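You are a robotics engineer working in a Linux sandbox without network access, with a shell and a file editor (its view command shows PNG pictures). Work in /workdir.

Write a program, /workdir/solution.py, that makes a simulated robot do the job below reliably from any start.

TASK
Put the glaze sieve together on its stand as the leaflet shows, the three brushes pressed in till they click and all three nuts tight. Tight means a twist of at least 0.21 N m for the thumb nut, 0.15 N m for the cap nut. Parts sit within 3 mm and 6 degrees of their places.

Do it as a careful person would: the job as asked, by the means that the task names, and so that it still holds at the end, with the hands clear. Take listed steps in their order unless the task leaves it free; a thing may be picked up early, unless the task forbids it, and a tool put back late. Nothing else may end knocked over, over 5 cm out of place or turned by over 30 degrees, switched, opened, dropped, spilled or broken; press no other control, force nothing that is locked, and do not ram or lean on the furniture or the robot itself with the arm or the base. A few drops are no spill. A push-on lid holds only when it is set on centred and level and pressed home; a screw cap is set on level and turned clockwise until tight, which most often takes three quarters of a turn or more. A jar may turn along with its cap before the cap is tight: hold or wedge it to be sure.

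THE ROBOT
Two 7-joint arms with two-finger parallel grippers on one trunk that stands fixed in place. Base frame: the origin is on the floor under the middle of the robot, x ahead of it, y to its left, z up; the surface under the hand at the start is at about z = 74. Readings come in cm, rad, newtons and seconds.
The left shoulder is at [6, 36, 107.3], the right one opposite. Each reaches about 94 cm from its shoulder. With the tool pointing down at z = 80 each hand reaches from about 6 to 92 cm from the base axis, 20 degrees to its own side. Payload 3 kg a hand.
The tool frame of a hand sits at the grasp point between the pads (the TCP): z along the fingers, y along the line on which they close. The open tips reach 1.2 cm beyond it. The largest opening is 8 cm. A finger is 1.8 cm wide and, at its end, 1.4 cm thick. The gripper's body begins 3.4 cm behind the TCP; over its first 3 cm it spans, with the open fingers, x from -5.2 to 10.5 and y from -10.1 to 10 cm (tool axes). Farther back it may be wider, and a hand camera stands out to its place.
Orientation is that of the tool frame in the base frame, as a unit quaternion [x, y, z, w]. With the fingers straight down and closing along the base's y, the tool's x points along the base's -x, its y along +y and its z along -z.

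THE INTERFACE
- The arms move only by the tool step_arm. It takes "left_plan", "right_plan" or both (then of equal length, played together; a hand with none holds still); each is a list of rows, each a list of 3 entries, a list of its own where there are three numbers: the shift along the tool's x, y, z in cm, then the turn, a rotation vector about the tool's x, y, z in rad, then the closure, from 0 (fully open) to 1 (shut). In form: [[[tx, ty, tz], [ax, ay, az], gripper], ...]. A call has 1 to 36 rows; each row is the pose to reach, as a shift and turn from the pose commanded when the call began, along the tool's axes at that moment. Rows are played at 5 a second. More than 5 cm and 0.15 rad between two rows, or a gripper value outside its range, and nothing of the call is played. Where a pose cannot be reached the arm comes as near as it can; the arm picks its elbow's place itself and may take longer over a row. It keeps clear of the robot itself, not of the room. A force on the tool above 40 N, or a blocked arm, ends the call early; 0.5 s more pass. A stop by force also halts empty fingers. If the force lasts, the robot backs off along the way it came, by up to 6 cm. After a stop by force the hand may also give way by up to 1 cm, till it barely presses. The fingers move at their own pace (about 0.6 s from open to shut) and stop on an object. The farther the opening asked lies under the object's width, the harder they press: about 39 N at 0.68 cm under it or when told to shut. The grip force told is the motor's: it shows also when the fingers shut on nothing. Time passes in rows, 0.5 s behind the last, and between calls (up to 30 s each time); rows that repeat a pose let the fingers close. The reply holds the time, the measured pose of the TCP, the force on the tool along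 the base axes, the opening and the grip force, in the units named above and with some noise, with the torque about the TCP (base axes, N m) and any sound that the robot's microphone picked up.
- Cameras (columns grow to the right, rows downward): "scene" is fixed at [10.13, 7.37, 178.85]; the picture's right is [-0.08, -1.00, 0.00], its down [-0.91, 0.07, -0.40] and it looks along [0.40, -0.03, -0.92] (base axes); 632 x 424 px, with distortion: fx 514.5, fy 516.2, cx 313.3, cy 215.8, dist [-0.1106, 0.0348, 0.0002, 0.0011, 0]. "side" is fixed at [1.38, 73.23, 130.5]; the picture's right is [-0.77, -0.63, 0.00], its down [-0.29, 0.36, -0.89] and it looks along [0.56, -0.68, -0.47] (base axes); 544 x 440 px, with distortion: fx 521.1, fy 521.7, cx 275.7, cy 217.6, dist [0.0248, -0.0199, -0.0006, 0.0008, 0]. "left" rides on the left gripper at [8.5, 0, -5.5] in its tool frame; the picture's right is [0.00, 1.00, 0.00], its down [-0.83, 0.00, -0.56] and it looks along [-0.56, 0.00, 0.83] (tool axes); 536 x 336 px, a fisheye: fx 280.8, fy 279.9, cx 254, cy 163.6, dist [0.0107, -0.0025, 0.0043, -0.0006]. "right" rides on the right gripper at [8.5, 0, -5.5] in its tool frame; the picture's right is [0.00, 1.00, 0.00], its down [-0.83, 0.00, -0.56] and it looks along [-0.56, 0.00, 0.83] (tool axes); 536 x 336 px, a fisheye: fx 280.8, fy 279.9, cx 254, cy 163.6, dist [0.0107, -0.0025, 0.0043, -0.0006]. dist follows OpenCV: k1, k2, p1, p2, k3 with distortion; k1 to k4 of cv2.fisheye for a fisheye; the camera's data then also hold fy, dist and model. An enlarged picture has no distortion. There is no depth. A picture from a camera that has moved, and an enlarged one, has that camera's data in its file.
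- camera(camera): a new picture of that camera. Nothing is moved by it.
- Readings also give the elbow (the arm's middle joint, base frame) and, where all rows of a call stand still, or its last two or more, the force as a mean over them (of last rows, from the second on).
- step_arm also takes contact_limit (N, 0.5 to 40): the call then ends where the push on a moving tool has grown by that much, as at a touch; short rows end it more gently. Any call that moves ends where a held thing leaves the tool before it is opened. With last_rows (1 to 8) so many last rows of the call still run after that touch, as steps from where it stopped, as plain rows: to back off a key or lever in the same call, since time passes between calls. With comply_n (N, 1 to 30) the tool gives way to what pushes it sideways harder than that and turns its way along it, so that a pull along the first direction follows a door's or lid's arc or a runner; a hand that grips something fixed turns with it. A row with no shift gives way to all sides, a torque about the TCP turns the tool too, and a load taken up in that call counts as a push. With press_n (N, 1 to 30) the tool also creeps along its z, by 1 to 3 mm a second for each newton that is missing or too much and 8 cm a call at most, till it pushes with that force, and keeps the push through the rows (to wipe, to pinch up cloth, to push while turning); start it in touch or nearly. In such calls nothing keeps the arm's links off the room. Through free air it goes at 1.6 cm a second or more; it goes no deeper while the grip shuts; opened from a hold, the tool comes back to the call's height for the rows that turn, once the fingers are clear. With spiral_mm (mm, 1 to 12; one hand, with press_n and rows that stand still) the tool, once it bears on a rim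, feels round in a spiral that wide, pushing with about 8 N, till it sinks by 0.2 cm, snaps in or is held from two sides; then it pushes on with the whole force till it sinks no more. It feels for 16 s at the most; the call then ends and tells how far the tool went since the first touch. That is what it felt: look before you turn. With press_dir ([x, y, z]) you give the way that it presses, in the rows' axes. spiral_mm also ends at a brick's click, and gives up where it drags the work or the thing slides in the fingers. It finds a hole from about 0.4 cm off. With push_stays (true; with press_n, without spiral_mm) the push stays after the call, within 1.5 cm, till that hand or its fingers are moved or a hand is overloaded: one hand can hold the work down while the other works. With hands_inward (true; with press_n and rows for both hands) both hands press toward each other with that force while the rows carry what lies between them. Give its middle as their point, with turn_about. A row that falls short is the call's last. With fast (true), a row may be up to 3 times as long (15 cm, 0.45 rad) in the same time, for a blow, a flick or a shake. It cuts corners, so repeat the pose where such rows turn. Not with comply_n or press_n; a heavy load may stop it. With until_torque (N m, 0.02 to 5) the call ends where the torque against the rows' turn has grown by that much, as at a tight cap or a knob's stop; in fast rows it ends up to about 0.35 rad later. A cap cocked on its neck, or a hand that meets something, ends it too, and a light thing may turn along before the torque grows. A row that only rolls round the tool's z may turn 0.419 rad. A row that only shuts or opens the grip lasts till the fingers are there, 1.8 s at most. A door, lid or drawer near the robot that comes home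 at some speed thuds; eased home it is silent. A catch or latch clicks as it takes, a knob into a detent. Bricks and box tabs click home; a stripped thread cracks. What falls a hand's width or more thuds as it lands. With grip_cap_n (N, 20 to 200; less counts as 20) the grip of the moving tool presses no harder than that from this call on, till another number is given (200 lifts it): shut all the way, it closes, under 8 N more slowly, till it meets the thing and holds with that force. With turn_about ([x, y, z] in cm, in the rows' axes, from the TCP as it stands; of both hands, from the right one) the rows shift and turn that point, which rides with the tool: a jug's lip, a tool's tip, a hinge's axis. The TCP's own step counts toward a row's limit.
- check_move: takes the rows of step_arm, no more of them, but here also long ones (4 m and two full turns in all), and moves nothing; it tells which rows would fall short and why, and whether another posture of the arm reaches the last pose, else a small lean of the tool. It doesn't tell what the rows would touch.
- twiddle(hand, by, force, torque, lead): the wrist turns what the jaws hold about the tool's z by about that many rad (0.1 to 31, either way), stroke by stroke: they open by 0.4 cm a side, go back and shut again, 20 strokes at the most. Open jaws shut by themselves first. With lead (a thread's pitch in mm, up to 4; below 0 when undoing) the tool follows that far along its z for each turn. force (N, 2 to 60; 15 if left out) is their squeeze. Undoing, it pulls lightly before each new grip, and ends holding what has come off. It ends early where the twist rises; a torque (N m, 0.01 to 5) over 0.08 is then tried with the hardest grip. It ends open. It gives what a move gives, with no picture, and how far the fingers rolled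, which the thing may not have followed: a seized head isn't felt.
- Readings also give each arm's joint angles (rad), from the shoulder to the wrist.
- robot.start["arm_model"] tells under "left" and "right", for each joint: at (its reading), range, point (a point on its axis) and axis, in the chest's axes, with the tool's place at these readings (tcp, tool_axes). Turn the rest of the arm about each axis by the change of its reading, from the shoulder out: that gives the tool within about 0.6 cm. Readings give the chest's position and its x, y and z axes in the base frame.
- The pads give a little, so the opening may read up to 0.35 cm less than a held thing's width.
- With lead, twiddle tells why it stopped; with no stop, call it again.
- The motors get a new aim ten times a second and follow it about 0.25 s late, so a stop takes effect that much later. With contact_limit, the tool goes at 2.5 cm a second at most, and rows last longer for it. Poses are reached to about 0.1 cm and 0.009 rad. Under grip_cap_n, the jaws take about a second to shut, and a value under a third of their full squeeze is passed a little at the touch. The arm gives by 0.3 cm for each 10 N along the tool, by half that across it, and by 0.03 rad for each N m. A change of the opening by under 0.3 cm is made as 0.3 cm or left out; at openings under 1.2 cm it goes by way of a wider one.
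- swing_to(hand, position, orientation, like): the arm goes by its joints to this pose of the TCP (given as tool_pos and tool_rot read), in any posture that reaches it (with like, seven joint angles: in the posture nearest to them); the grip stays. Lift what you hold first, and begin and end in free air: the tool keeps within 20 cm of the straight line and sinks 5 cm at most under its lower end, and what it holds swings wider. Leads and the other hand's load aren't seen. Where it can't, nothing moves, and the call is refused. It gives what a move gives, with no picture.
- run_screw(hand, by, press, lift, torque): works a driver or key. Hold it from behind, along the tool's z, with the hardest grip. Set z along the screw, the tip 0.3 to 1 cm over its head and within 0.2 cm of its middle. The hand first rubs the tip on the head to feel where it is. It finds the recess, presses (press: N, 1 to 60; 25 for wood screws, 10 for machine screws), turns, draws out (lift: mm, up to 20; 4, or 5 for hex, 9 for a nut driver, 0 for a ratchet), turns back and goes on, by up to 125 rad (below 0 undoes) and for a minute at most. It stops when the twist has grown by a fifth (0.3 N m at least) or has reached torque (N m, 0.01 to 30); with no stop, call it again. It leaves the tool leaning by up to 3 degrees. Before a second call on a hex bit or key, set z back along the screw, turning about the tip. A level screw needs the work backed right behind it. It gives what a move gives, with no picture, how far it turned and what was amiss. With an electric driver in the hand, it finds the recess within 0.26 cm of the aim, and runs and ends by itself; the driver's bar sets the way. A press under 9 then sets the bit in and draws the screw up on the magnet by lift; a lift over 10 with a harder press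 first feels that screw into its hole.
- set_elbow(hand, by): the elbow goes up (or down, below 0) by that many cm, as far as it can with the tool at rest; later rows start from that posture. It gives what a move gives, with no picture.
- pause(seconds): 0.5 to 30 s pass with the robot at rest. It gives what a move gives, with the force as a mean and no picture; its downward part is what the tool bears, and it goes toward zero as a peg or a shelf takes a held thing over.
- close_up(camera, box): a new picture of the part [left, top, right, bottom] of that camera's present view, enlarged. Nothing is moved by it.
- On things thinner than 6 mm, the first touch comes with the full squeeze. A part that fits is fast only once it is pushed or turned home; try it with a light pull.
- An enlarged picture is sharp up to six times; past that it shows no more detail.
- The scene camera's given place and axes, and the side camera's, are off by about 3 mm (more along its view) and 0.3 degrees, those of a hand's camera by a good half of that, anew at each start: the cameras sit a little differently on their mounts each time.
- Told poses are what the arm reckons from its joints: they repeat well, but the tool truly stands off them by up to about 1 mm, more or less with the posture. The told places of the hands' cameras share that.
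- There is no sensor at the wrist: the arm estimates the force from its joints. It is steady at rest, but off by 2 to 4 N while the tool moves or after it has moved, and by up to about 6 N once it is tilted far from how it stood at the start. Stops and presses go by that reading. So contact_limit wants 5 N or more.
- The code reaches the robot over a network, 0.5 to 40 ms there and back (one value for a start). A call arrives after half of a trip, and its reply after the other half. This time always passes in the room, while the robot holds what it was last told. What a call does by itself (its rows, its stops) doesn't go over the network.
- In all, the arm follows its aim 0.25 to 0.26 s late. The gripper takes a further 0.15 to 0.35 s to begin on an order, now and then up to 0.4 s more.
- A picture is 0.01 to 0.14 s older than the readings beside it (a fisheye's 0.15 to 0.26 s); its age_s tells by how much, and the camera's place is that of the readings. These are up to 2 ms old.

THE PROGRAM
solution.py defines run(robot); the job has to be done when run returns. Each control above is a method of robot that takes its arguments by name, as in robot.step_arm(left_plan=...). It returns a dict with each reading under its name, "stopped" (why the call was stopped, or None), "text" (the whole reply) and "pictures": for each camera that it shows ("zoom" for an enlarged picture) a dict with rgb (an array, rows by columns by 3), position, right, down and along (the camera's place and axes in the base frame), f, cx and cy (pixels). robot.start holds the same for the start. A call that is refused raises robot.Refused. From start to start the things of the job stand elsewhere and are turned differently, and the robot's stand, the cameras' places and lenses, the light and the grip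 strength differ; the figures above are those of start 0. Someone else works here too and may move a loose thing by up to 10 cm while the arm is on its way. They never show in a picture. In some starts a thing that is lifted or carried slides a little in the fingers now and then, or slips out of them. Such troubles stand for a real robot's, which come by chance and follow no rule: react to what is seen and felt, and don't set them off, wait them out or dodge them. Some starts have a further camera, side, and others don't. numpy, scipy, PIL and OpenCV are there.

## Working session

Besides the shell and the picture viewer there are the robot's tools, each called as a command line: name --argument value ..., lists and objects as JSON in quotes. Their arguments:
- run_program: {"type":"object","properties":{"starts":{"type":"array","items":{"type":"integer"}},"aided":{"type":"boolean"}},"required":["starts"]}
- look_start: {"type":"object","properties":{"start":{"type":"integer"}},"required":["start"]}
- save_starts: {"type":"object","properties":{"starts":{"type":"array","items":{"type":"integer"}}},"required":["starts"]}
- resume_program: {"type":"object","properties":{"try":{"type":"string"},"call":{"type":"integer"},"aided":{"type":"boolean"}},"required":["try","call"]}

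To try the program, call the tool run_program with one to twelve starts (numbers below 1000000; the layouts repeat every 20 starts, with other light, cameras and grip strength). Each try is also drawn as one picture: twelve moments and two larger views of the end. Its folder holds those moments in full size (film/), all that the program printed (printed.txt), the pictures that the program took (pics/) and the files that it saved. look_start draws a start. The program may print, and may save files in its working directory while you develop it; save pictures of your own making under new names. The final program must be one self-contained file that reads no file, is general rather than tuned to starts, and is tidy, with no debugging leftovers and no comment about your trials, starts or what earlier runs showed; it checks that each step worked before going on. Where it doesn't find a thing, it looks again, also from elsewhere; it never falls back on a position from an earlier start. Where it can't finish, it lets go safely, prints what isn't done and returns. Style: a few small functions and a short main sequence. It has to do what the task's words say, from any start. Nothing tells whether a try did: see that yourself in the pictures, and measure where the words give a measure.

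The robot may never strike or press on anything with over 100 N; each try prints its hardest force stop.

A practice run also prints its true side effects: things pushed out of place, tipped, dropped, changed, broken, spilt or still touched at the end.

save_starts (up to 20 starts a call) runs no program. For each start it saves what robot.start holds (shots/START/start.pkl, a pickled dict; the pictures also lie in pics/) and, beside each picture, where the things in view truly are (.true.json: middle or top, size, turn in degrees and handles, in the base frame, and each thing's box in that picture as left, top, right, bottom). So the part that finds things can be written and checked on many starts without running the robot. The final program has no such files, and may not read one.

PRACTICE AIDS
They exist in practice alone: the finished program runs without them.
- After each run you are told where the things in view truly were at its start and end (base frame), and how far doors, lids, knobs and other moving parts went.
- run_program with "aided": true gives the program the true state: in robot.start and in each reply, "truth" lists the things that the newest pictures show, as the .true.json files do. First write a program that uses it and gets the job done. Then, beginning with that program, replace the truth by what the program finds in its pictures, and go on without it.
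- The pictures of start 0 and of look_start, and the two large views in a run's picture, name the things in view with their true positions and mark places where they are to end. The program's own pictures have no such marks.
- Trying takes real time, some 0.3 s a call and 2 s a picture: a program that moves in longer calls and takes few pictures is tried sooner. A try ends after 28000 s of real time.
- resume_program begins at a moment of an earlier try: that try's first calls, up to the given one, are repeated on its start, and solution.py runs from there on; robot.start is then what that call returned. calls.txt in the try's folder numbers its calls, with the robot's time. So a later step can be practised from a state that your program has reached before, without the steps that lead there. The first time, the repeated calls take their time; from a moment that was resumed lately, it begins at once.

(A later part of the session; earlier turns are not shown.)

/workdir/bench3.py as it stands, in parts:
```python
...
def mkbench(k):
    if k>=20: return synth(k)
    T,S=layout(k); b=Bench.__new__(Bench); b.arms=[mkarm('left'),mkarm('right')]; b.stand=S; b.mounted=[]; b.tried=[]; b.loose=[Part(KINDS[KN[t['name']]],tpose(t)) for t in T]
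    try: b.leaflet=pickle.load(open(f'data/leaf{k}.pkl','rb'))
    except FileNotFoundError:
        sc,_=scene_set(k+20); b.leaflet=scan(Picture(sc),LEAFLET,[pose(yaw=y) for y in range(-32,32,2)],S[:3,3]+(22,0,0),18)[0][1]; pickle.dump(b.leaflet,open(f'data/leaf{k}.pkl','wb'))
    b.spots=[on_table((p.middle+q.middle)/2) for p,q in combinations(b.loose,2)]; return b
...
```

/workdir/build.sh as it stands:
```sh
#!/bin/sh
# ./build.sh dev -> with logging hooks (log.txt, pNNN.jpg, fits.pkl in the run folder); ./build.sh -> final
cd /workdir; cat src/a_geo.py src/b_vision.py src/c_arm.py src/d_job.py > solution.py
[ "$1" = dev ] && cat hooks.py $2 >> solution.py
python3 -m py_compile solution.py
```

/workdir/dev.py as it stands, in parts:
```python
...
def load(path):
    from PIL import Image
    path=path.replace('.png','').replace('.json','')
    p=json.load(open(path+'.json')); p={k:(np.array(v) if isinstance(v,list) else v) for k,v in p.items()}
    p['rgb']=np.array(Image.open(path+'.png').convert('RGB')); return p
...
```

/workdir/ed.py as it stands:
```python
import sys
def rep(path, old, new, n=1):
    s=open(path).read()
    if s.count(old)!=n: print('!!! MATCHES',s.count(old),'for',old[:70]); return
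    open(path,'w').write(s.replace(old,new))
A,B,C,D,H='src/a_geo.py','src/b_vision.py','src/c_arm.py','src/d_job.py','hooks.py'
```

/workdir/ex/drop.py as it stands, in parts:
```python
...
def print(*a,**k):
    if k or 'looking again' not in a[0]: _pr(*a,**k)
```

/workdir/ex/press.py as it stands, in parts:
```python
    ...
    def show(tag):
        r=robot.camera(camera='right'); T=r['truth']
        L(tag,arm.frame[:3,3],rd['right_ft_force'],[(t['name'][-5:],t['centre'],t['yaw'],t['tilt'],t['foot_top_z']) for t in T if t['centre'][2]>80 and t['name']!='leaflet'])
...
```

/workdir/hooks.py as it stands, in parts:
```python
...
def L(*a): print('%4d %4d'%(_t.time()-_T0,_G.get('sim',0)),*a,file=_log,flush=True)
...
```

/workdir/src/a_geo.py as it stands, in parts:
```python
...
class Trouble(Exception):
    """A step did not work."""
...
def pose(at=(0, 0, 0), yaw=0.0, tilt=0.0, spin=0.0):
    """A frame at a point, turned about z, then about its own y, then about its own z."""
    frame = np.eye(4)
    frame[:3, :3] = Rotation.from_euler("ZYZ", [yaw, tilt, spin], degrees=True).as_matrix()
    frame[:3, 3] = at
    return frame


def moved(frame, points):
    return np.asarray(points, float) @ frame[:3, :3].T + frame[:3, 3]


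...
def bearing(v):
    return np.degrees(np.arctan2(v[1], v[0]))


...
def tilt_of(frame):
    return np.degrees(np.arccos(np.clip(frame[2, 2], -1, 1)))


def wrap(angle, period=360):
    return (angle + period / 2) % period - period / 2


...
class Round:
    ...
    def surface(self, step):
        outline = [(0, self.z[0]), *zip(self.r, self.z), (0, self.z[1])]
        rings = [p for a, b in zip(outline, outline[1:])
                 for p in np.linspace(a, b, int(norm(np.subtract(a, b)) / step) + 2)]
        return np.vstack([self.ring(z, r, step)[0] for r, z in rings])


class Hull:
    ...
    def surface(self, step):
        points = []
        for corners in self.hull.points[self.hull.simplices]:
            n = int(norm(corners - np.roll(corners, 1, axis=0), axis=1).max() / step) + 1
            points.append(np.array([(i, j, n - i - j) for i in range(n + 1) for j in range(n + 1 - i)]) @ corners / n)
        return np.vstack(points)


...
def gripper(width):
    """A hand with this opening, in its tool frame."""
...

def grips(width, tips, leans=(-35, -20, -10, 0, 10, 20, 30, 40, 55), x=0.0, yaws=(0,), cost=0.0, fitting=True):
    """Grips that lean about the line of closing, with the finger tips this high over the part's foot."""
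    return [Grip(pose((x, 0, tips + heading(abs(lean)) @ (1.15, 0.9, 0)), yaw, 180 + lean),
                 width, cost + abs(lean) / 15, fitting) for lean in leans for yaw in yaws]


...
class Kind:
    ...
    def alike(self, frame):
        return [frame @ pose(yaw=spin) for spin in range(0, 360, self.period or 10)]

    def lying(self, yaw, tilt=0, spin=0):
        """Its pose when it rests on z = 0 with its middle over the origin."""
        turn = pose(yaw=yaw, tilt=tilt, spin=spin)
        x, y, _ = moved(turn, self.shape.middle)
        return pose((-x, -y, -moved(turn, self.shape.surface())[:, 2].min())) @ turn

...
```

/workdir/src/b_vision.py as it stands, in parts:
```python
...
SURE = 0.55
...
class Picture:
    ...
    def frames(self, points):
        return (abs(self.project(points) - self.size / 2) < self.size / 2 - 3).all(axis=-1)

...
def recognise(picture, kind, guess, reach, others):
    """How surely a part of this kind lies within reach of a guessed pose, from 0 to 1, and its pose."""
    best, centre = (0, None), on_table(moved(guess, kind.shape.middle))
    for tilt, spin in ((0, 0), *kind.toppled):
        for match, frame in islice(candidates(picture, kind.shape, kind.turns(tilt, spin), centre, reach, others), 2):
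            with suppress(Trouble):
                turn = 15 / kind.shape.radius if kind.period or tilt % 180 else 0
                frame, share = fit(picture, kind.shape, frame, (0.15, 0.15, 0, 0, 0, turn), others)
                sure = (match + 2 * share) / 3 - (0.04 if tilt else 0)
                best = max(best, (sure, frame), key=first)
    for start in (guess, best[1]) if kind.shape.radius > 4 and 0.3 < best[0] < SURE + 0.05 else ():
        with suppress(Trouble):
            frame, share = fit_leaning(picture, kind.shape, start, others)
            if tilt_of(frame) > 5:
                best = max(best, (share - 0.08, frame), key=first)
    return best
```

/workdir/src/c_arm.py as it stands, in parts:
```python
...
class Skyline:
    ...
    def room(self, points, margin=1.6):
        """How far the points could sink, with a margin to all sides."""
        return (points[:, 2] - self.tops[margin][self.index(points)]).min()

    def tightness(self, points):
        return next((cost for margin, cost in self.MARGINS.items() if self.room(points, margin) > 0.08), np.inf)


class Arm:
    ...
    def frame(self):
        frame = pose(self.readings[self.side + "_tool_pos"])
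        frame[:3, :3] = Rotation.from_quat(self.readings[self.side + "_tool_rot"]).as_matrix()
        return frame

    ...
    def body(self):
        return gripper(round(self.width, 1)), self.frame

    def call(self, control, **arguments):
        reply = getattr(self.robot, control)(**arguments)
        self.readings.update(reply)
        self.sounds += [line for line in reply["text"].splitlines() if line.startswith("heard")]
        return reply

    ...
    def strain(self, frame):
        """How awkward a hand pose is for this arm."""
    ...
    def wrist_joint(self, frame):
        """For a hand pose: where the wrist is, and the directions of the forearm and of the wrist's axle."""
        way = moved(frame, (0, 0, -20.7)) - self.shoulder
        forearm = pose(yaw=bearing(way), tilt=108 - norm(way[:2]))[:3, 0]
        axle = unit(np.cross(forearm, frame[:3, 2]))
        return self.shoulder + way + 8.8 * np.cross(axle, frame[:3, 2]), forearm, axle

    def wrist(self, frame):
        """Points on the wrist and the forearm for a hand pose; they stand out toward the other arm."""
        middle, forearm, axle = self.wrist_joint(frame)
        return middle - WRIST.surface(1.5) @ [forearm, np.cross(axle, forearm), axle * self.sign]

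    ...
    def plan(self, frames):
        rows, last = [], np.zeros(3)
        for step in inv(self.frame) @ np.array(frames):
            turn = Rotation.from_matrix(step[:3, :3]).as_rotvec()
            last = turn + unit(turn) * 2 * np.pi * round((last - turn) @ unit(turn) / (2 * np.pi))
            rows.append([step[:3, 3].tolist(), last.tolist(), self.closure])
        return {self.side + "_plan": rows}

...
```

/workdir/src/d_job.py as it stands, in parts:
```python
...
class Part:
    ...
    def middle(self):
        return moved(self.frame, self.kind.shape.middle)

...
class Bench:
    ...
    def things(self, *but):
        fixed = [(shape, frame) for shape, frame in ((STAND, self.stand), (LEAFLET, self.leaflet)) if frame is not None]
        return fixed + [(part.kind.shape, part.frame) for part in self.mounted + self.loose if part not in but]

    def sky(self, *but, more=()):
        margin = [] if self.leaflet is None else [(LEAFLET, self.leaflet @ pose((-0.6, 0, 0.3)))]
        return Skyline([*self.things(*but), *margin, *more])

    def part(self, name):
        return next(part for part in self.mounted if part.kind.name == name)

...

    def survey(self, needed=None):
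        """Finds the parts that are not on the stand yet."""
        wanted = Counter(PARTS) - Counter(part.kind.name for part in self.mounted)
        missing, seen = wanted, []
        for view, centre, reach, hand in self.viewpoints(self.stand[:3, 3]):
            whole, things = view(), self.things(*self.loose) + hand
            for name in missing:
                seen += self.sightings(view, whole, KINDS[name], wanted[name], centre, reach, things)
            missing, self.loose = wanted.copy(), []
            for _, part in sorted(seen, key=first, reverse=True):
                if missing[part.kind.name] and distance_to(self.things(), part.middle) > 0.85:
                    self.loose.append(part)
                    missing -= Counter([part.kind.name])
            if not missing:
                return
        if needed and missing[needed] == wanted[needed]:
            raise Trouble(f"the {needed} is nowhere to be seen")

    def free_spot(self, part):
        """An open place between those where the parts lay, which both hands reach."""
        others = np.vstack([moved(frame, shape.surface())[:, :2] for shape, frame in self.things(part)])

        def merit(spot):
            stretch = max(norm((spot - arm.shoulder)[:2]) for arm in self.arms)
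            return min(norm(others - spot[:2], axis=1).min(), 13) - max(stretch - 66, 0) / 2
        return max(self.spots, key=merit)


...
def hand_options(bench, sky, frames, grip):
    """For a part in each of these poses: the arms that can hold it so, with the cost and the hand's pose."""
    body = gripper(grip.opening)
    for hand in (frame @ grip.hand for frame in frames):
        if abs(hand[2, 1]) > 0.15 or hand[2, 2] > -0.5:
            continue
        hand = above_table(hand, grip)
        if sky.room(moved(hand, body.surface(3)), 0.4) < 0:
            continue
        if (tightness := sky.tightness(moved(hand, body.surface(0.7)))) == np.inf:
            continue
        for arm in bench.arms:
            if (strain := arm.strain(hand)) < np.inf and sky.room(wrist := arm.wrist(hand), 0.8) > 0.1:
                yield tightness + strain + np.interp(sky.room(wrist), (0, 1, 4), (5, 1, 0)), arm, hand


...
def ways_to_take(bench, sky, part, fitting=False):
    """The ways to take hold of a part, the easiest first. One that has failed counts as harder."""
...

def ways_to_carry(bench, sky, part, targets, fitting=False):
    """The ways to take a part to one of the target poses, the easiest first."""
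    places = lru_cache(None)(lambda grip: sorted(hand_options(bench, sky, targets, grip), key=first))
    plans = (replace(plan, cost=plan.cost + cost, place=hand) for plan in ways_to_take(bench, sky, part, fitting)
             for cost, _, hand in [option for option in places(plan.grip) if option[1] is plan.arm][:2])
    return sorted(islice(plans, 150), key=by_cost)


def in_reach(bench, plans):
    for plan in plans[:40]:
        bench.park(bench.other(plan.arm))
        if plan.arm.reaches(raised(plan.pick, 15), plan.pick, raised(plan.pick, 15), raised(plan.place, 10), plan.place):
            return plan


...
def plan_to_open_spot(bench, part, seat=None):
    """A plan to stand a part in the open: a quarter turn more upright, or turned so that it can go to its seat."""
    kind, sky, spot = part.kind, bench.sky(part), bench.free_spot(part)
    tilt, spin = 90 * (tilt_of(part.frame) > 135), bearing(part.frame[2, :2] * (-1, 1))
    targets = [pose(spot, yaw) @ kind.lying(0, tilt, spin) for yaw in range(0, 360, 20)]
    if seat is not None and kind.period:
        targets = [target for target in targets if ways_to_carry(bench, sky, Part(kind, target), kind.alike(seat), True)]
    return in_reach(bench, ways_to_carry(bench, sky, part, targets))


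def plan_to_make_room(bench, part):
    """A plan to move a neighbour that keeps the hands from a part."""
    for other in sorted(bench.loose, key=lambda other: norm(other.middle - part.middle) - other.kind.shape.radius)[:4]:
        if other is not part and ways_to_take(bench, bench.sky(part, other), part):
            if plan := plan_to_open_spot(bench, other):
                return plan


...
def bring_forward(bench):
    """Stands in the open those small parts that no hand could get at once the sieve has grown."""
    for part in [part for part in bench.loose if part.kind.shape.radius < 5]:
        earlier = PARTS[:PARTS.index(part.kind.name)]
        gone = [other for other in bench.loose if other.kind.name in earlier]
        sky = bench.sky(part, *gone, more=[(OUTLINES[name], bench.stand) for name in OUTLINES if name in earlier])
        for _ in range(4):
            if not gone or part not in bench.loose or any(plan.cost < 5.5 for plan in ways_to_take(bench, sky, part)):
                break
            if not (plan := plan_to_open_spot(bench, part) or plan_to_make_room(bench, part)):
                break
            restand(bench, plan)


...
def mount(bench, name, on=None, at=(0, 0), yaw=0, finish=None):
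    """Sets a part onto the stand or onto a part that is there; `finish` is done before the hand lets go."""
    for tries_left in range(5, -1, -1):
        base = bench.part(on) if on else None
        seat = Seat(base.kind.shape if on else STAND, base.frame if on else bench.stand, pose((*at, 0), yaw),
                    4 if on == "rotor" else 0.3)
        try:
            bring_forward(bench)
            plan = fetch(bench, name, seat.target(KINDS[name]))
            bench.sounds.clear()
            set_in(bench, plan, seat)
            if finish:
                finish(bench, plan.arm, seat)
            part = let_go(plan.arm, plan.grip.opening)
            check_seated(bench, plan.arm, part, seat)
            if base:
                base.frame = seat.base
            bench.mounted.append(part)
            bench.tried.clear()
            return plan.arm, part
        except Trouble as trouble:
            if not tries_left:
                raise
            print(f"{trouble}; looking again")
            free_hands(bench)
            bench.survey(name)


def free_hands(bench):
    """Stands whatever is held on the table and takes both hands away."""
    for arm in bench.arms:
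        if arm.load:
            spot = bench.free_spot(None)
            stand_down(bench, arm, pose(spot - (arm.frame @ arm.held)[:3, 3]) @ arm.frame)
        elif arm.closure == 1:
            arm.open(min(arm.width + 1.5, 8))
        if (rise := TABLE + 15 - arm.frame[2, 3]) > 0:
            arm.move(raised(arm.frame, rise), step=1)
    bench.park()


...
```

View /workdir/v/a.png

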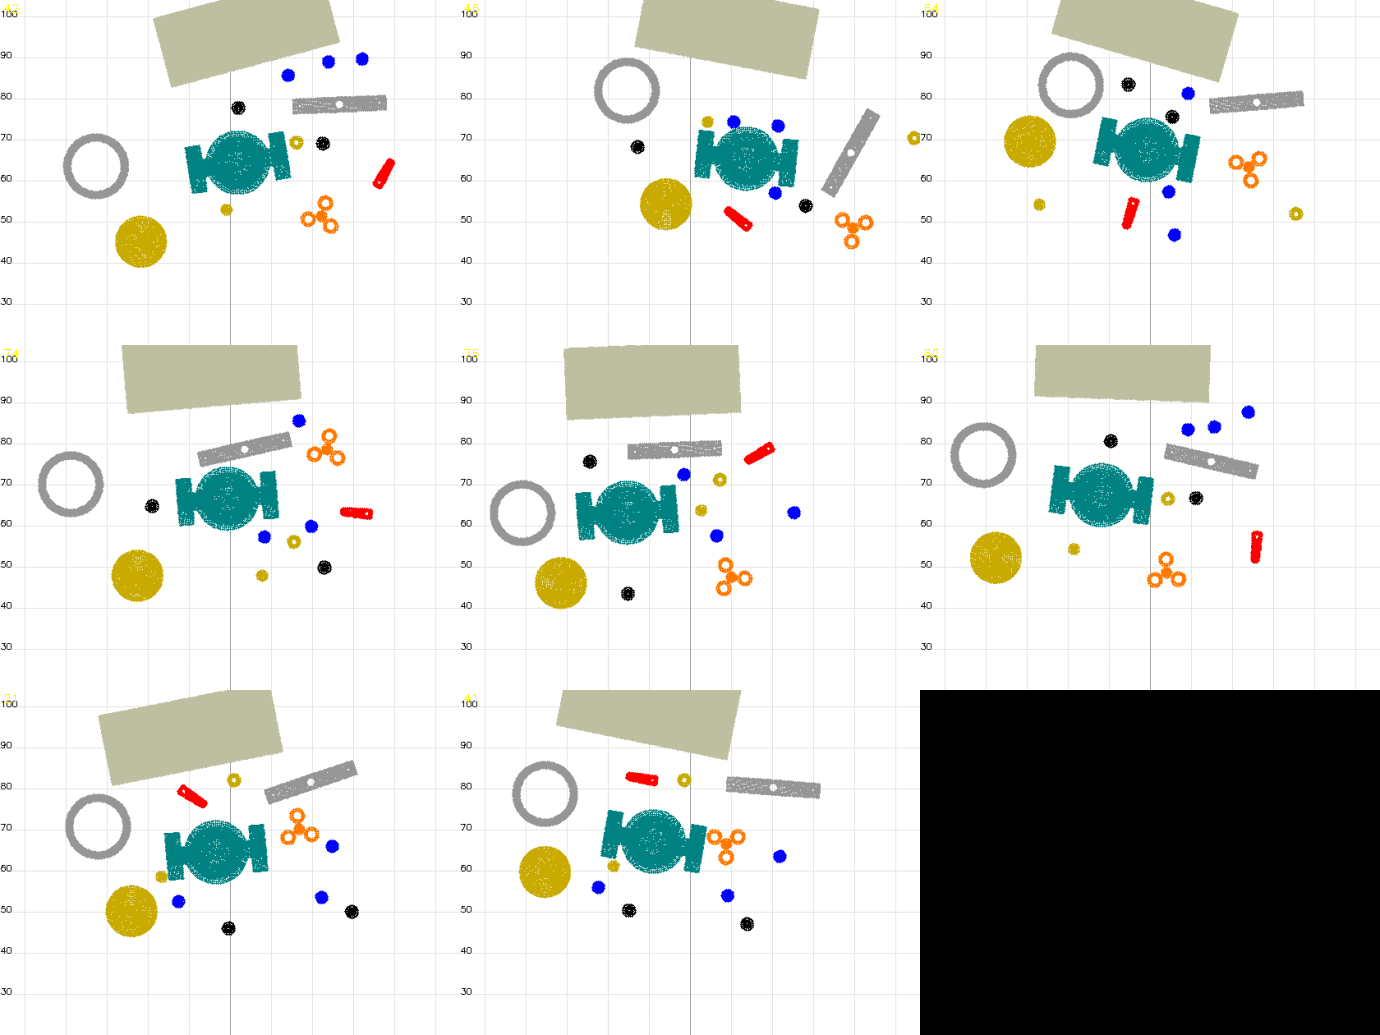

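```bash
cd /workdir && cat > t21.py <<'E'
from bench3 import *
for k,name,xy in ((42,'thumb nut',(78,-2)),(64,'thumb nut',(83,5)),(82,'thumb nut',(81,10)),(21,'bush',(82,-1)),(41,'bush',(82,1)),(4,'thumb nut',(82,-8)),(18,'thumb nut',(77,12))):
    b=mkbench(k); part=min(b.loose,key=lambda p:norm(p.middle[:2]-xy)); sky=b.sky(*b.loose); R=[]
    for lean in range(-50,51,5):
        g=grips(2.9,.3 if name!='bush' else 1.35,[lean])[0]; body=gripper(g.opening)
        for yaw in range(0,360,5):
            hand=pose(part.frame[:3,3],yaw)@g.hand
            for arm in b.arms:
                if arm.strain(hand)==np.inf: continue
                t=sky.tightness(moved(hand,body.surface(.7)))
                if t==np.inf: continue
                w=arm.wrist(hand); st=norm(arm.wrist_joint(hand)[0]-arm.shoulder)
                if st<69.3: R.append((round(float(sky.room(w,.4)),1),round(float(sky.room(w,.8)),1),round(float(st),1),arm.side[0],lean,wrap(yaw),t))
    print(k,len(R),sorted(R)[-3:])
E
OMP_NUM_THREADS=1 python3 t21.py
```

```text
42 0 []
64 7 [(-3.8, -4.1, 68.6, 'l', 25, 165.0, 1), (-3.8, -3.8, 68.9, 'l', 25, 175.0, 1), (-3.6, -3.7, 69.1, 'l', 25, -180.0, 3)]
82 0 []
21 76 [(-0.3, -0.7, 69.0, 'l', 30, 170.0, 0), (-0.2, -0.2, 69.1, 'l', 35, -180.0, 1), (0.6, 0.0, 69.3, 'l', 30, 175.0, 0)]
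41 26 [(-0.5, -3.1, 68.4, 'l', 35, -175.0, 3), (0.4, 0.3, 67.8, 'l', 35, 175.0, 3), (0.5, -0.7, 68.1, 'l', 35, -180.0, 1)]
4 86 [(-0.2, -0.8, 66.0, 'r', -30, 45.0, 3), (-0.2, -0.2, 65.6, 'r', -35, 45.0, 3), (-0.1, -0.7, 68.3, 'r', 15, -145.0, 1)]
18 64 [(8.6, 8.0, 68.3, 'l', 35, 75.0, 3), (8.7, 8.5, 69.2, 'l', -35, -110.0, 3), (8.7, 8.5, 69.2, 'l', 35, 70.0, 3)]
```

```bash
cd /workdir && python3 - <<'E'
from ed import *
rep(A,'leans=(-35, -20, -10, 0, 10, 20, 30, 40, 55), x=0.0','leans=LEANS, x=0.0')
rep(A,'''def grips(width, tips,''','''LEANS = (-35, -27, -20, -10, 0, 10, 20, 27, 35, 45, 55)


def grips(width, tips,''')
rep(D,'''    def free_spot(self, part):
        """An open place between those where the parts lay, which both hands reach."""
        others = np.vstack([moved(frame, shape.surface())[:, :2] for shape, frame in self.things(part)])

        def merit(spot):
            stretch = max(norm((spot - arm.shoulder)[:2]) for arm in self.arms)
            return min(norm(others - spot[:2], axis=1).min(), 13) - max(stretch - 66, 0) / 2
        return max(self.spots, key=merit)
''','''    def free_spot(self, kind, arms):
        """An open place for a part, between those where the parts lay and near to these arms."""
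        others = np.vstack([moved(frame, shape.surface())[:, :2] for shape, frame in self.things()])

        def merit(spot):
            room = norm(others - spot[:2], axis=1).min() - min(kind.shape.high[:2])
            stretch = max(norm((spot - arm.shoulder)[:2]) for arm in arms)
            return np.interp(room, (-10, 2, 11), (-60, 2, 11)) - max(stretch - 66, 0) / 2
        return max(self.spots, key=merit)
''')
rep(D,'''    kind, sky, spot = part.kind, bench.sky(part), bench.free_spot(part)
    tilt, spin = 90 * (tilt_of(part.frame) > 135), bearing(part.frame[2, :2] * (-1, 1))
    targets = [pose(spot, yaw) @ kind.lying(0, tilt, spin) for yaw in range(0, 360, 20)]
    if seat is not None and kind.period:
        targets = [target for target in targets if ways_to_carry(bench, sky, Part(kind, target), kind.alike(seat), True)]
    return in_reach(bench, ways_to_carry(bench, sky, part, targets))
''','''    kind, sky = part.kind, bench.sky(part)
    tilt, spin = 90 * (tilt_of(part.frame) > 135), bearing(part.frame[2, :2] * (-1, 1))
    for arms in (bench.arms, *{(plan.arm,) for plan in ways_to_take(bench, sky, part)}):
        spot = bench.free_spot(kind, arms)
        targets = [pose(spot, yaw) @ kind.lying(0, tilt, spin) for yaw in range(0, 360, 20)]
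        if seat is not None and kind.period:
            targets = [f for f in targets if ways_to_carry(bench, sky, Part(kind, f), kind.alike(seat), True)]
        if plan := in_reach(bench, ways_to_carry(bench, sky, part, targets)):
            return plan
''')
rep(D,'''        if other is not part and ways_to_take(bench, bench.sky(part, other), part):
''','''        if other is not part and effort_to_take(bench, bench.sky(part, other), part) < effort - 1:
''')
rep(D,'''    """A plan to move a neighbour that keeps the hands from a part."""
''','''    """A plan to move a neighbour that keeps the hands from a part."""
    effort = effort_to_take(bench, bench.sky(part), part)
''')
rep(D,'''def ways_to_carry(''','''def effort_to_take(bench, sky, part):
    return min(map(by_cost, ways_to_take(bench, sky, part)), default=np.inf)


def ways_to_carry(''')
rep(D,"any(plan.cost < 5.5 for plan in ways_to_take(bench, sky, part)):","effort_to_take(bench, sky, part) < 5.5:")
E
export OMP_NUM_THREADS=1; (python3 bench3.py 0 > /tmp/b0; python3 bench3.py - 42 46 >> /tmp/b0) & (python3 bench3.py 1 > /tmp/b1;  python3 bench3.py - 21 41 >> /tmp/b1); wait; sort -n /tmp/b0 /tmp/b1
```

```text
0 sc:l-10 ro:r0 br:l10 br:r10 br:r10 ho:l55 br:r-24 bu:r0 th:l-20 th:l-27 cr:l0>cr>r0 ca:r0
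1 sc:l0 ro:r0 br:l10 br:r10 br:r10 ho:l55 br:r-24 bu:l0 th:l0 th:r0 cr:l0>cr>r0 ca:l-20
2 R0>TH>sc:l0 ro:r0 br:r10 br:r-35 br:r10 ho:l55 br:r-24 bu:r-20 th:l0 th:r0 cr:r0 ca:l-27
3 sc:l0 ro:r-10 br:r20 br:r10 br:r10 ho:l55 br:r35 bu:r0 th:l-10 th:r-10 cr:r0>cr>l0 ca:r0
4 L45>HO>R10(13)>TH>sc:l-20 ro:r0 br:r10 br:r10 br:r10(7) ho:r55 br:slide[-2. -0.],r(15)>r-24(7) bu:r0 th:r0 th:r-20 cr:r0>cr>r0 ca:r0
5 L0>CR>L10>BR>R-20(7)>CA>sc:l0 ro:l0 br:l10 br:l10 br:l10 ho:l55 br:r-24(7) bu:r-20 th:l0 th:l-20 cr:l0 ca:l-10
6 L0>BR>L0>CA>sc:l0 ro:r-10 br:l10 br:r10(7) br:l10 ho:l55 br:r-24 bu:r-10 th:l0 th:r0 cr:l0>cr>r0 ca:l0
7 L0>TH>L0>CA>sc:l0 ro:l0 br:l10 br:r10 br:l10 ho:l55 br:r-24 bu:r0 th:l0 th:r0 cr:r0 ca:l-27
8 sc:l0 ro:l0 br:l10 br:r10 br:l10 ho:l55 br:r-24 bu:r-10 th:l0 th:r-27 cr:l0>cr>r10 ca:l-35
9 sc:l0 ro:l0 br:r10(9) br:r10 br:r10 ho:l55 br:r-24 bu:r0 th:l0 th:r0 cr:r-20>cr>l0 ca:l0
10 L0(8)>CA>sc:l0 ro:r0 br:r10(7) br:r10 br:r10 ho:l55 br:r-24 bu:r0 th:l0 th:r-10 cr:r0>cr>r10 ca:r0
11 R-20(7)>BU>sc:l0 ro:r-10 br:l20 br:l10(7) br:r10 ho:l55 br:r-24 bu:l-20 th:l-20 th:r0 cr:l0 ca:r-27
12 L-20(11)>TH>sc:l0 ro:r0 br:r10(7) br:r20 br:r10 ho:l55 br:r-24 bu:r0 th:l0 th:r0 cr:r0 ca:r0
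13 R-10>CR>sc:l0 ro:r-10 br:r10 br:r10 br:r10 ho:l55 br:r-24 bu:r-10 th:l-35 th:l-20 cr:r10(7) ca:l0
14 sc:r0 ro:r0 br:r10 br:r10 br:r10 ho:l55 br:slide[ -5. -18.],r(16)>r35 bu:r0 th:l0 th:r10 cr:r10 ca:r0
15 sc:l0 ro:r0 br:l10 br:r20 br:r10 ho:l55 br:r35 bu:l0 th:l-10 th:r-27 cr:l-10 ca:l-27
16 sc:l0 ro:l0 br:r10 br:r10 br:r10 ho:l55 br:slide[-6. -3.],r(13)>r-24 bu:r0 th:l10 th:r0 cr:r0 ca:r-10
17 sc:l0 ro:r-10 br:l10 br:r10(8) br:r10 ho:l55 br:r-24(8) bu:l0 th:l0 th:r0 cr:l-10>cr>l10 ca:l0
18 R0>BU>L-20(8)>CR>L0>TH>sc:l-10 ro:r-10 br:l10 br:r10 br:r10 ho:l55(7) br:r-24 bu:r-10 th:l0 th:r-10 cr:r0>cr>r0 ca:l-20
19 sc:l0 ro:r0 br:r10 br:r-35 br:r10(7) ho:l55 br:r-24 bu:r0 th:l0 th:r0 cr:r-20>cr>r0 ca:l0
21 L0>CR>sc:l0 ro:r-10 br:l10 br:r20 br:r10 ho:l55 br:slide[-2. -1.],r(23)>slide[-2. -1.],r(21)>r-24(9) bu:FAIL[82. -1.][17. -6.] th:l0 th:r0 cr:r0 ca:l-10
41 L-10>CR>sc:l0 ro:r-20 br:l10 br:l10 br:r10 ho:l55 br:r-24(9) bu:FAIL[82.  1.][16. -5.] th:l-10 th:r0 cr:l0 ca:l-27
42 R-27>BR>R-27>BR>R-27(7)>BR>sc:l0 ro:r0 br:l10 br:r10 br:r10 ho:l55 br:r-24 bu:r-10 th:r0 th:FAIL[78. -2.][13. -2.] cr:r0 ca:l-35
46 R10>BR>R0(13)>CA>sc:r0 ro:r0 br:r10 br:r10 br:r10 ho:l55(7) br:r-24 bu:r0 th:l-10 th:r0 cr:r-20 ca:l-35
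```

```bash
cd /workdir && python3 - <<'E'
from ed import *
rep(D,'bench.free_spot(None)','bench.free_spot(arm.load, [arm])')
rep(D,'''            if (strain := arm.strain(hand)) < np.inf and sky.room(wrist := arm.wrist(hand), 0.8) > 0.1:
                yield tightness + strain + np.interp(sky.room(wrist), (0, 1, 4), (5, 1, 0)), arm, hand
''','''            wrist = arm.wrist(hand)
            cost = tightness + arm.strain(hand) + 3 * sky.tightness(wrist) + np.interp(sky.room(wrist), (0, 1, 4), (3, 1, 0))
            if cost < np.inf:
                yield cost, arm, hand
''')
rep(A,'range(0, 360, self.period or 10)','range(0, 360, self.period or 5)')
E
export OMP_NUM_THREADS=1; time (python3 bench3.py - 21 4 18 > /tmp/b0 & python3 bench3.py - 41 12 > /tmp/b1; wait); sort -n /tmp/b0 /tmp/b1; python3 bench2.py 0 > /tmp/b0 & python3 bench2.py 1 > /tmp/b1; wait; sort -n /tmp/b0 /tmp/b1
```

```text
4 R-35(15)>TH>sc:l-10 ro:r0 br:r10 br:r10 br:r10(7) ho:l55(7) br:slide[-2. -0.],r(15)>r-24(7) bu:r0 th:r0 th:r-20 cr:r0>cr>r0 ca:r0
12 L-20(11)>TH>sc:l0 ro:r0 br:r10(7) br:r20 br:r10 ho:l55 br:r-24 bu:r0 th:l0 th:r0 cr:r0 ca:r0
18 R0>BU>L-20(8)>CR>L0>TH>sc:l-10 ro:r-10 br:l10 br:r10 br:r10 ho:l55(7) br:r-24 bu:l0 th:l0 th:r0 cr:r0>cr>r0 ca:l-20
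21 L0>CR>sc:l0 ro:r-10 br:l10 br:r20 br:r10 ho:l55 br:slide[-2. -1.],r(23)>slide[-2. -1.],r(21)>r-24(9) bu:FAIL[82. -1.][17. -6.] th:l0 th:r0 cr:r0 ca:l-10
41 L-10>CR>sc:l0 ro:r-20 br:l10 br:l10 br:r10 ho:l55 br:r-24(9) bu:FAIL[82.  1.][16. -5.] th:l0 th:r0 cr:l0 ca:l-27
0 36s err 0.10 ['FALSE bush 0.55 [35. 27.]', 'FALSE bush 0.56 [35. 27.]', 'FALSE cap nut 0.70 [35. 27.]', 'FALSE cap nut 0.68 [35. 27.]']
1 35s err 0.14 ['FALSE cap nut 0.61 [41. 30.]', 'FALSE cap nut 0.53 [41. 30.]']
3 36s err 0.22 ['FALSE bridge 0.54 [ 50. -42.]', 'FALSE bush 0.53 [47. 22.]', 'FALSE cap nut 0.59 [47. 22.]', 'FALSE cap nut 0.57 [47. 22.]']
4 35s err 0.38 ['FALSE thumb nut 0.51 [ 57. -38.]', 'FALSE cap nut 0.55 [63. 15.]', 'FALSE cap nut 0.54 [63. 15.]']
5 37s err 0.10 ['FALSE bridge 0.59 [ 69. -28.]', 'FALSE bush 0.51 [58. 45.]', 'FALSE cap nut 0.58 [52. 46.]', 'FALSE cap nut 0.53 [52. 46.]']
6 37s err 0.25 ['FALSE bridge 0.66 [119.   8.]', 'FALSE bridge 0.59 [119.   4.]', 'FALSE bridge 0.61 [119.   7.]', 'FALSE thumb nut 0.69 [ 71. -37.]', 'FALSE cap nut 0.58 [54. 22.]', 'FALSE cap nut 0.59 [54. 22.]']
8 38s err 0.21 ['FALSE bridge 0.58 [ 68. -18.]', 'FALSE cap nut 0.59 [51. 30.]', 'FALSE cap nut 0.60 [51. 30.]']
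9 36s err 0.32 ['FALSE bridge 0.51 [ 71. -27.]', 'FALSE bush 0.52 [48. 29.]', 'FALSE bush 0.53 [51. 23.]', 'FALSE cap nut 0.62 [48. 29.]', 'FALSE cap nut 0.60 [48. 29.]']
13 36s err 0.25 ['crank 0.60 t0', 'thumb nut 0.64 t0', 'FALSE bush 0.51 [56. 24.]', 'FALSE bush 0.52 [48. 27.]', 'FALSE cap nut 0.60 [53. 24.]', 'FALSE cap nut 0.61 [53. 24.]']
15 36s err 0.21 ['thumb nut 0.63 t0', 'FALSE bush 0.52 [43. 29.]', 'FALSE bush 0.52 [43. 29.]', 'FALSE cap nut 0.60 [43. 29.]', 'FALSE cap nut 0.57 [43. 29.]']
18 35s err 0.22 ['screen 0.64 t0', 'FALSE bush 0.58 [58. 32.]', 'FALSE cap nut 0.52 [ 78. -10.]', 'FALSE cap nut 0.53 [63. 34.]']
22 35s err 0.37 ['FALSE bridge 0.50 [ 70. -27.]', 'FALSE bush 0.55 [46. 27.]', 'FALSE cap nut 0.55 [ 58. -13.]', 'FALSE cap nut 0.59 [40. 27.]', 'FALSE cap nut 0.60 [40. 27.]']
27 32s err 0.13 ['MISS sieve crank', 'FALSE bridge 0.52 [105.  42.]', 'FALSE bridge 0.53 [101.  40.]', 'FALSE bridge 0.51 [105.  42.]', 'FALSE cap nut 0.52 [ 40. -26.]']
30 33s err 0.36 ['FALSE cap nut 0.53 [49. 32.]']
31 33s err 0.24 ['bush 0.56 t0', 'FALSE bridge 0.58 [ 72. -22.]', 'FALSE cap nut 0.55 [49. 24.]']
32 36s err 0.54 ['FALSE bridge 0.53 [ 76. -33.]', 'FALSE thumb nut 0.58 [ 47. -16.]', 'FALSE cap nut 0.56 [ 47. -16.]', 'FALSE cap nut 0.56 [47. 29.]', 'FALSE cap nut 0.53 [47. 29.]']
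34 31s err 0.16 ['FALSE thumb nut 0.51 [ 57. -32.]', 'FALSE cap nut 0.55 [ 42. -22.]', 'FALSE cap nut 0.54 [45. 15.]']
35 34s err 0.14 ['FALSE bridge 0.51 [ 60. -26.]', 'FALSE bush 0.50 [43. 29.]', 'FALSE cap nut 0.52 [ 27. -11.]', 'FALSE cap nut 0.55 [43. 29.]', 'FALSE cap nut 0.60 [43. 29.]']
36 34s err 0.20 ['bush 0.60 t0', 'FALSE cap nut 0.60 [37. 13.]', 'FALSE cap nut 0.59 [37. 13.]']
37 33s err 0.35 ['crank 0.53 t0', 'FALSE bridge 0.54 [121.  45.]', 'FALSE bridge 0.54 [121.  45.]', 'FALSE bush 0.50 [47. 36.]', 'FALSE bush 0.52 [41. 38.]', 'FALSE thumb nut 0.57 [ 48. -14.]', 'FALSE cap nut 0.53 [ 48. -14.]', 'FALSE cap nut 0.62 [47. 37.]', 'FALSE cap nut 0.56 [47. 36.]']
39 30s err 0.22 ['crank 0.63 t0', 'thumb nut 0.65 t0', 'cap nut 0.65 t0', 'FALSE cap nut 0.51 [ 49. -14.]']
real	2m44.536s
user	4m49.528s
sys	0m1.075s
```

```bash
cd /workdir && python3 - <<'E'
from ed import *
rep(D,'''            wrist = arm.wrist(hand)
            cost = tightness + arm.strain(hand) + 3 * sky.tightness(wrist) + np.interp(sky.room(wrist), (0, 1, 4), (3, 1, 0))
            if cost < np.inf:
                yield cost, arm, hand
''','''            if (strain := arm.strain(hand)) < np.inf and sky.room(wrist := arm.wrist(hand), 0.8) > 0.1:
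                yield tightness + strain + np.interp(sky.room(wrist), (0, 1, 4), (5, 1, 0)), arm, hand
''')
rep(A,'range(0, 360, self.period or 5)','range(0, 360, self.period or 10)')
rep(B,'and 0.3 < best[0] < SURE + 0.05 else ():','and 0.3 < best[0] < SURE else ():')
rep(B,'''            if tilt_of(frame) > 5:
                best = max(best, (share - 0.08, frame), key=first)''','''            if tilt_of(frame) > 5 and share > 0.62:
                best = max(best, (SURE + share / 50, frame), key=first)''')
rep(D,'''    def survey(self, needed=None):
        """Finds the parts that are not on the stand yet."""''','''    def survey(self, needed=None, thorough=False):
        """Finds the parts that are not on the stand yet; when thorough, it compares what all the viewpoints show."""''')
rep(D,"            for name in missing:\n","            for name in wanted if thorough else missing:\n")
rep(D,"            if not missing:\n                return","            if not missing and not thorough:\n                return")
rep(D,"            bench.survey(name)","            bench.survey(name, thorough=tries_left in (1, 3))")
E
cat > ex/drop.py <<'E'
def tighten(bench, arm, nut, pitch, torque, height): pass
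def point_crank(bench, arm, crank): pass
_rng=np.random.default_rng(int(_t.time()*1e3)+_os.getpid()); _G['drop']=False; _G['budget']=None
_m2=mount
def mount(bench,name,*a,**k):
    _G['drop']=name if name not in('screen',) and _rng.random()<.8 else None; return _m2(bench,name,*a,**k)
_si=set_in
def set_in(bench,plan,seat):
    if _G['drop']==plan.part.kind.name: _G['drop']=False; _G['budget']=int(_rng.integers(4,14))
    return _si(bench,plan,seat)
_fo=Arm.follow
def _follow(s,frames,**o):
    n=_G['budget']
    if n is None or not s.load: return _fo(s,frames,**o)
    if len(frames)<n: _G['budget']=max(n-len(frames)-2,1); return _fo(s,frames,**o)
    _G['budget']=None; P=s.plan((list(frames[:n+2])+[frames[:n+2][-1]]*4)[:n+4]); rows=P[s.side+'_plan']
    for r in rows[n-1:]: r[2]=1-(s.width+_rng.uniform(.3,.9))/8
    s.call('step_arm',**P); name=s.load.name; z=(s.frame@s.held)[2,3]; s.load=None
    s.closure=1-(s.width+.5)/8; _fo(s,[s.frame]*3)
    r=s.robot.camera(camera=s.side); T=[t for t in r['truth'] if name in t['name'] and (name=='rotor' or 'rotor' not in t['name'])]
    L('DROPPED',name,'from h%.1f'%(z-74),s.frame[:2,3],[(t['centre'],t['tilt']) for t in sorted(T,key=lambda t:norm(t['centre'][:2]-s.frame[:2,3]))[:1]])
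    raise Trouble(f'the {name} slipped')
Arm.follow=_follow
_pr=print
def print(*a,**k):
    if k or 'looking again' not in a[0]: _pr(*a,**k)
E
./build.sh dev ex/drop.py
```

```text
(no output)
```

run_program --starts '[109,112,115,116,104,101]' --aided true

```text
start 109: the program ran to its end; ended at 968 s after 914 calls; force stops 0; side effects: none; picture: runs/033_start109/film.png
truly, at the start (base frame, cm): mesh screen middle [48.3, 28.8, 75.8], turned 98.0 degrees; brush rotor middle [44.7, -12.8, 78.9], turned -4.0 degrees; sieve hopper middle [68.2, 31.4, 77.0], turned 92.0 degrees; sieve bridge middle [71.6, -24.9, 74.6], turned -97.0 degrees; brass bush middle [59.7, -25.3, 75.1], turned 77.0 degrees; sieve crank middle [85.7, -24.2, 76.3], turned -160.0 degrees; sieve brush middle [42.1, -24.2, 75.7], turned -106.0 degrees; sieve brush middle [53.0, -33.9, 75.7], turned 165.0 degrees; sieve brush middle [73.2, -4.3, 75.7], turned -53.0 degrees; thumb nut middle [48.2, 9.9, 74.7], turned -39.0 degrees; thumb nut middle [55.0, -13.6, 74.7], turned 105.0 degrees; cap nut middle [45.5, 5.2, 74.9], turned -3.0 degrees; catch bowl middle [63.1, 4.3, 76.3], turned -5.0 degrees
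truly, at the end (base frame, cm): mesh screen middle [63.2, 4.2, 82.2], turned 83.0 degrees; brush rotor middle [63.7, 4.9, 87.1], turned -39.0 degrees; sieve hopper middle [68.2, 31.4, 77.0], turned 92.0 degrees; sieve bridge middle [71.6, -24.9, 74.6], turned -97.0 degrees; brass bush middle [59.7, -25.3, 75.1], turned 77.0 degrees; sieve crank middle [85.7, -24.2, 76.3], turned -160.0 degrees; sieve brush middle [65.3, 6.8, 82.6], turned 137.0 degrees; sieve brush middle [60.0, 4.8, 82.6], turned -21.0 degrees; sieve brush middle [82.2, 8.3, 75.7], turned -129.0 degrees; thumb nut middle [48.2, 9.9, 74.7], turned -39.0 degrees; thumb nut middle [55.0, -13.6, 74.7], turned 105.0 degrees; cap nut middle [45.5, 5.2, 74.9], turned -3.0 degrees
Stopped: no hand can get at the brush. Not done: brush 3, hopper, bridge, bush, left thumb nut, right thumb nut, crank, cap nut.
real 1148 s

start 112: the program ran to its end; ended at 967 s after 907 calls; force stops 0; side effects: none; picture: runs/033_start112/film.png
truly, at the start (base frame, cm): mesh screen middle [46.8, 28.5, 75.8], turned -151.0 degrees; brush rotor middle [40.3, -24.5, 78.9], turned -163.0 degrees; sieve hopper middle [66.3, 26.1, 77.0], turned 101.0 degrees; sieve bridge middle [75.4, -34.6, 74.6], turned -91.0 degrees; brass bush middle [47.2, -15.2, 75.1], turned -61.0 degrees; sieve crank middle [66.9, -29.4, 76.3], turned -20.0 degrees; sieve brush middle [73.4, -6.1, 75.7], turned 167.0 degrees; sieve brush middle [50.2, -25.7, 75.7], turned -34.0 degrees; sieve brush middle [55.0, -41.2, 75.7], turned 84.0 degrees; thumb nut middle [72.8, -0.6, 74.7], turned -18.0 degrees; thumb nut middle [41.8, -9.9, 74.7], turned -85.0 degrees; cap nut middle [49.5, -36.6, 74.9], turned 130.0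 degrees; catch bowl middle [61.0, -2.1, 76.3], turned -3.0 degrees
truly, at the end (base frame, cm): mesh screen middle [61.0, -2.0, 82.2], turned -154.0 degrees; brush rotor middle [61.4, -2.8, 87.1], turned -151.0 degrees; sieve hopper middle [66.3, 26.1, 77.0], turned 101.0 degrees; sieve bridge middle [75.4, -34.6, 74.6], turned -91.0 degrees; brass bush middle [47.2, -15.2, 75.1], turned -61.0 degrees; sieve crank middle [66.9, -29.4, 76.3], turned -20.0 degrees; sieve brush middle [71.9, -4.6, 75.3], turned -154.0 degrees; sieve brush middle [62.8, 0.8, 82.6], turned -14.0 degrees; sieve brush middle [57.7, -2.0, 82.6], turned -127.0 degrees; thumb nut middle [44.4, 9.0, 74.7], turned -138.0 degrees; thumb nut middle [41.8, -9.9, 74.7], turned -85.0 degrees; cap nut middle [49.5, -36.6, 74.9], turned 130.0 degrees
Stopped: no hand can get at the brush. Not done: brush 3, hopper, bridge, bush, left thumb nut, right thumb nut, crank, cap nut.
real 1147 s

start 115: the program ran to its end; ended at 1121 s after 807 calls; force stops 0; side effects: none; picture: runs/033_start115/film.png
truly, at the start (base frame, cm): mesh screen middle [43.0, 28.6, 75.8], turned 159.0 degrees; brush rotor middle [38.4, -10.7, 78.9], turned 177.0 degrees; sieve hopper middle [63.3, 36.3, 77.0], turned 163.0 degrees; sieve bridge middle [60.8, -28.5, 74.6], turned 97.0 degrees; brass bush middle [26.4, -10.5, 75.1], turned 21.0 degrees; sieve crank middle [36.6, -32.2, 76.3], turned -66.0 degrees; sieve brush middle [59.8, 10.4, 75.7], turned 178.0 degrees; sieve brush middle [38.1, -18.3, 75.7], turned 76.0 degrees; sieve brush middle [52.9, -34.8, 75.7], turned 75.0 degrees; thumb nut middle [67.1, 6.7, 74.7], turned -101.0 degrees; thumb nut middle [61.3, -7.0, 74.7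], turned 1.0 degrees; cap nut middle [39.6, 5.2, 74.9], turned -119.0 degrees; leaflet middle [82.2, -10.6, 87.3], turned -100.0 degrees
truly, at the end (base frame, cm): mesh screen middle [51.8, -0.2, 82.2], turned 154.0 degrees; brush rotor middle [47.4, -16.8, 75.4], turned -84.0 degrees; sieve hopper middle [63.3, 36.3, 77.0], turned 163.0 degrees; sieve bridge middle [32.8, -2.6, 74.6], turned 120.0 degrees; brass bush middle [26.4, -10.5, 75.1], turned 21.0 degrees; sieve crank middle [36.6, -32.2, 76.3], turned -66.0 degrees; sieve brush middle [59.8, 10.4, 75.7], turned 178.0 degrees; sieve brush middle [38.1, -18.3, 75.7], turned 76.0 degrees; sieve brush middle [52.9, -34.8, 75.7], turned 75.0 degrees; thumb nut middle [67.1, 6.7, 74.7], turned -101.0 degrees; thumb nut middle [61.3, -7.0, 74.7], turned 1.0 degrees; cap nut middle [39.6, 5.2, 74.9], turned -119.0 degrees
Stopped: the fingers missed the rotor. Not done: rotor, brush 1, brush 2, brush 3, hopper, bridge, bush, left thumb nut, right thumb nut, crank, cap nut.
real 1395 s

start 116: the program ran to its end; ended at 699 s after 676 calls; force stops 0; side effects: none; picture: runs/033_start116/film.png
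truly, at the start (base frame, cm): mesh screen middle [36.8, 13.1, 75.8], turned 1.0 degrees; brush rotor middle [33.0, -23.1, 78.9], turned 126.0 degrees; sieve hopper middle [57.1, 23.2, 77.0], turned 9.0 degrees; sieve bridge middle [67.4, -14.8, 74.6], turned 86.0 degrees; brass bush middle [56.1, -24.9, 75.1], turned -145.0 degrees; sieve crank middle [63.0, -33.8, 76.3], turned 60.0 degrees; sieve brush middle [57.4, -18.4, 75.7], turned -10.0 degrees; sieve brush middle [43.9, -41.6, 75.7], turned -79.0 degrees; sieve brush middle [43.0, -25.5, 75.7], turned 127.0 degrees; thumb nut middle [67.6, 3.3, 74.7], turned 141.0 degrees; thumb nut middle [32.0, 2.7, 74.7], turned -166.0 degrees; cap nut middle [48.6, -19.9, 74.9], turned -1.0 degrees; catch bowl middle [51.3, -3.1, 76.3], turned -6.0 degrees; leaflet middle [82.6, -8.0, 87.3], turned -93.0 degrees
truly, at the end (base frame, cm): mesh screen middle [51.3, -3.1, 82.2], turned 15.0 degrees; brush rotor middle [32.7, -9.6, 75.4], turned -36.0 degrees; sieve hopper middle [57.1, 23.2, 77.0], turned 9.0 degrees; sieve bridge middle [67.4, -14.8, 74.6], turned 86.0 degrees; brass bush middle [56.1, -24.9, 75.1], turned -145.0 degrees; sieve crank middle [63.0, -33.8, 76.3], turned 60.0 degrees; sieve brush middle [57.4, -18.4, 75.7], turned -10.0 degrees; sieve brush middle [43.9, -41.6, 75.7], turned -79.0 degrees; sieve brush middle [43.0, -25.5, 75.7], turned 127.0 degrees; thumb nut middle [67.6, 3.3, 74.7], turned 141.0 degrees; thumb nut middle [32.0, 2.7, 74.7], turned -166.0 degrees; cap nut middle [48.6, -19.9, 74.9], turned -1.0 degrees
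Stopped: no hand can get at the rotor. Not done: rotor, brush 1, brush 2, brush 3, hopper, bridge, bush, left thumb nut, right thumb nut, crank, cap nut.
real 958 s

start 104: the program ran to its end; ended at 950 s after 897 calls; force stops 0; side effects: none; picture: runs/033_start104/film.png
truly, at the start (base frame, cm): mesh screen middle [63.2, 14.9, 75.8], turned 180.0 degrees; brush rotor middle [61.3, -38.4, 78.9], turned -45.0 degrees; sieve hopper middle [79.4, 4.9, 77.0], turned -104.0 degrees; sieve bridge middle [73.9, -40.4, 74.6], turned -87.0 degrees; brass bush middle [45.7, -51.1, 75.1], turned 153.0 degrees; sieve crank middle [46.7, -5.9, 76.3], turned -96.0 degrees; sieve brush middle [45.2, -22.5, 75.7], turned 6.0 degrees; sieve brush middle [53.1, -21.2, 75.7], turned 98.0 degrees; sieve brush middle [79.1, -23.8, 75.7], turned 178.0 degrees; thumb nut middle [74.0, -22.1, 74.7], turned -140.0 degrees; thumb nut middle [81.6, -8.0, 74.7], turned -87.0 degrees; cap nut middle [49.0, 12.1, 74.9], turned -9.0 degrees; catch bowl middle [63.8, -13.4, 76.3], turned -12.0 degrees
truly, at the end (base frame, cm): mesh screen middle [63.9, -13.4, 82.2], turned -173.0 degrees; brush rotor middle [64.5, -12.8, 87.1], turned -41.0 degrees; sieve hopper middle [45.6, -36.9, 77.0], turned -143.0 degrees; sieve bridge middle [73.9, -40.4, 74.6], turned -87.0 degrees; brass bush middle [45.7, -51.1, 75.1], turned 153.0 degrees; sieve crank middle [46.7, -5.9, 76.3], turned -96.0 degrees; sieve brush middle [60.7, -12.8, 82.6], turned 113.0 degrees; sieve brush middle [56.6, -18.8, 75.7], turned -177.0 degrees; sieve brush middle [66.1, -11.0, 82.6], turned -82.0 degrees; thumb nut middle [74.0, -22.1, 74.7], turned -140.0 degrees; thumb nut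 middle [55.0, 4.6, 74.7], turned -157.0 degrees; cap nut middle [49.0, 12.1, 74.9], turned -9.0 degrees
Stopped: no hand can get at the brush. Not done: brush 3, hopper, bridge, bush, left thumb nut, right thumb nut, crank, cap nut.
real 1102 s

start 101: the program ran to its end; ended at 784 s after 562 calls; force stops 0; side effects: none; picture: runs/033_start101/film.png
truly, at the start (base frame, cm): mesh screen middle [41.5, 29.8, 75.8], turned 82.0 degrees; brush rotor middle [60.8, -11.9, 78.9], turned 157.0 degrees; sieve hopper middle [60.6, 36.4, 77.0], turned -115.0 degrees; sieve bridge middle [75.3, -15.0, 74.6], turned -74.0 degrees; brass bush middle [73.9, 3.0, 75.1], turned -21.0 degrees; sieve crank middle [71.0, 15.5, 76.3], turned 81.0 degrees; sieve brush middle [46.9, -15.7, 75.7], turned 107.0 degrees; sieve brush middle [41.6, 14.5, 75.7], turned 77.0 degrees; sieve brush middle [59.2, -22.8, 75.7], turned 106.0 degrees; thumb nut middle [36.6, 6.5, 74.7], turned -140.0 degrees; thumb nut middle [45.3, -22.7, 74.7], turned 30.0 degrees; cap nut middle [47.0, 17.4, 74.9], turned 130.0 degrees; catch bowl middle [56.2, 7.2, 76.3], turned 7.0 degrees; leaflet middle [87.4, 19.5, 87.3], turned -84.0 degrees
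truly, at the end (base frame, cm): mesh screen middle [56.2, 7.3, 82.2], turned 89.0 degrees; brush rotor middle [55.3, 7.2, 87.1], turned 96.0 degrees; sieve hopper middle [56.2, 7.2, 84.0], turned -101.0 degrees; sieve bridge middle [56.2, 7.2, 87.6], turned -83.0 degrees; brass bush middle [75.5, 3.1, 75.4], turned -48.0 degrees; sieve crank middle [71.0, 15.5, 76.3], turned 81.0 degrees; sieve brush middle [52.9, 6.9, 82.6], turned -136.0 degrees; sieve brush middle [57.5, 10.3, 82.6], turned -170.0 degrees; sieve brush middle [58.1, 4.6, 82.6], turned -11.0 degrees; thumb nut middle [36.6, 6.5, 74.7], turned -140.0 degrees; thumb nut middle [45.3, -22.7, 74.7], turned 30.0 degrees; cap nut middle [47.0, 17.4, 74.9], turned 130.0 degrees
Stopped: the bush is nowhere to be seen. Not done: bush, left thumb nut, right thumb nut, crank, cap nut.
real 810 s
```

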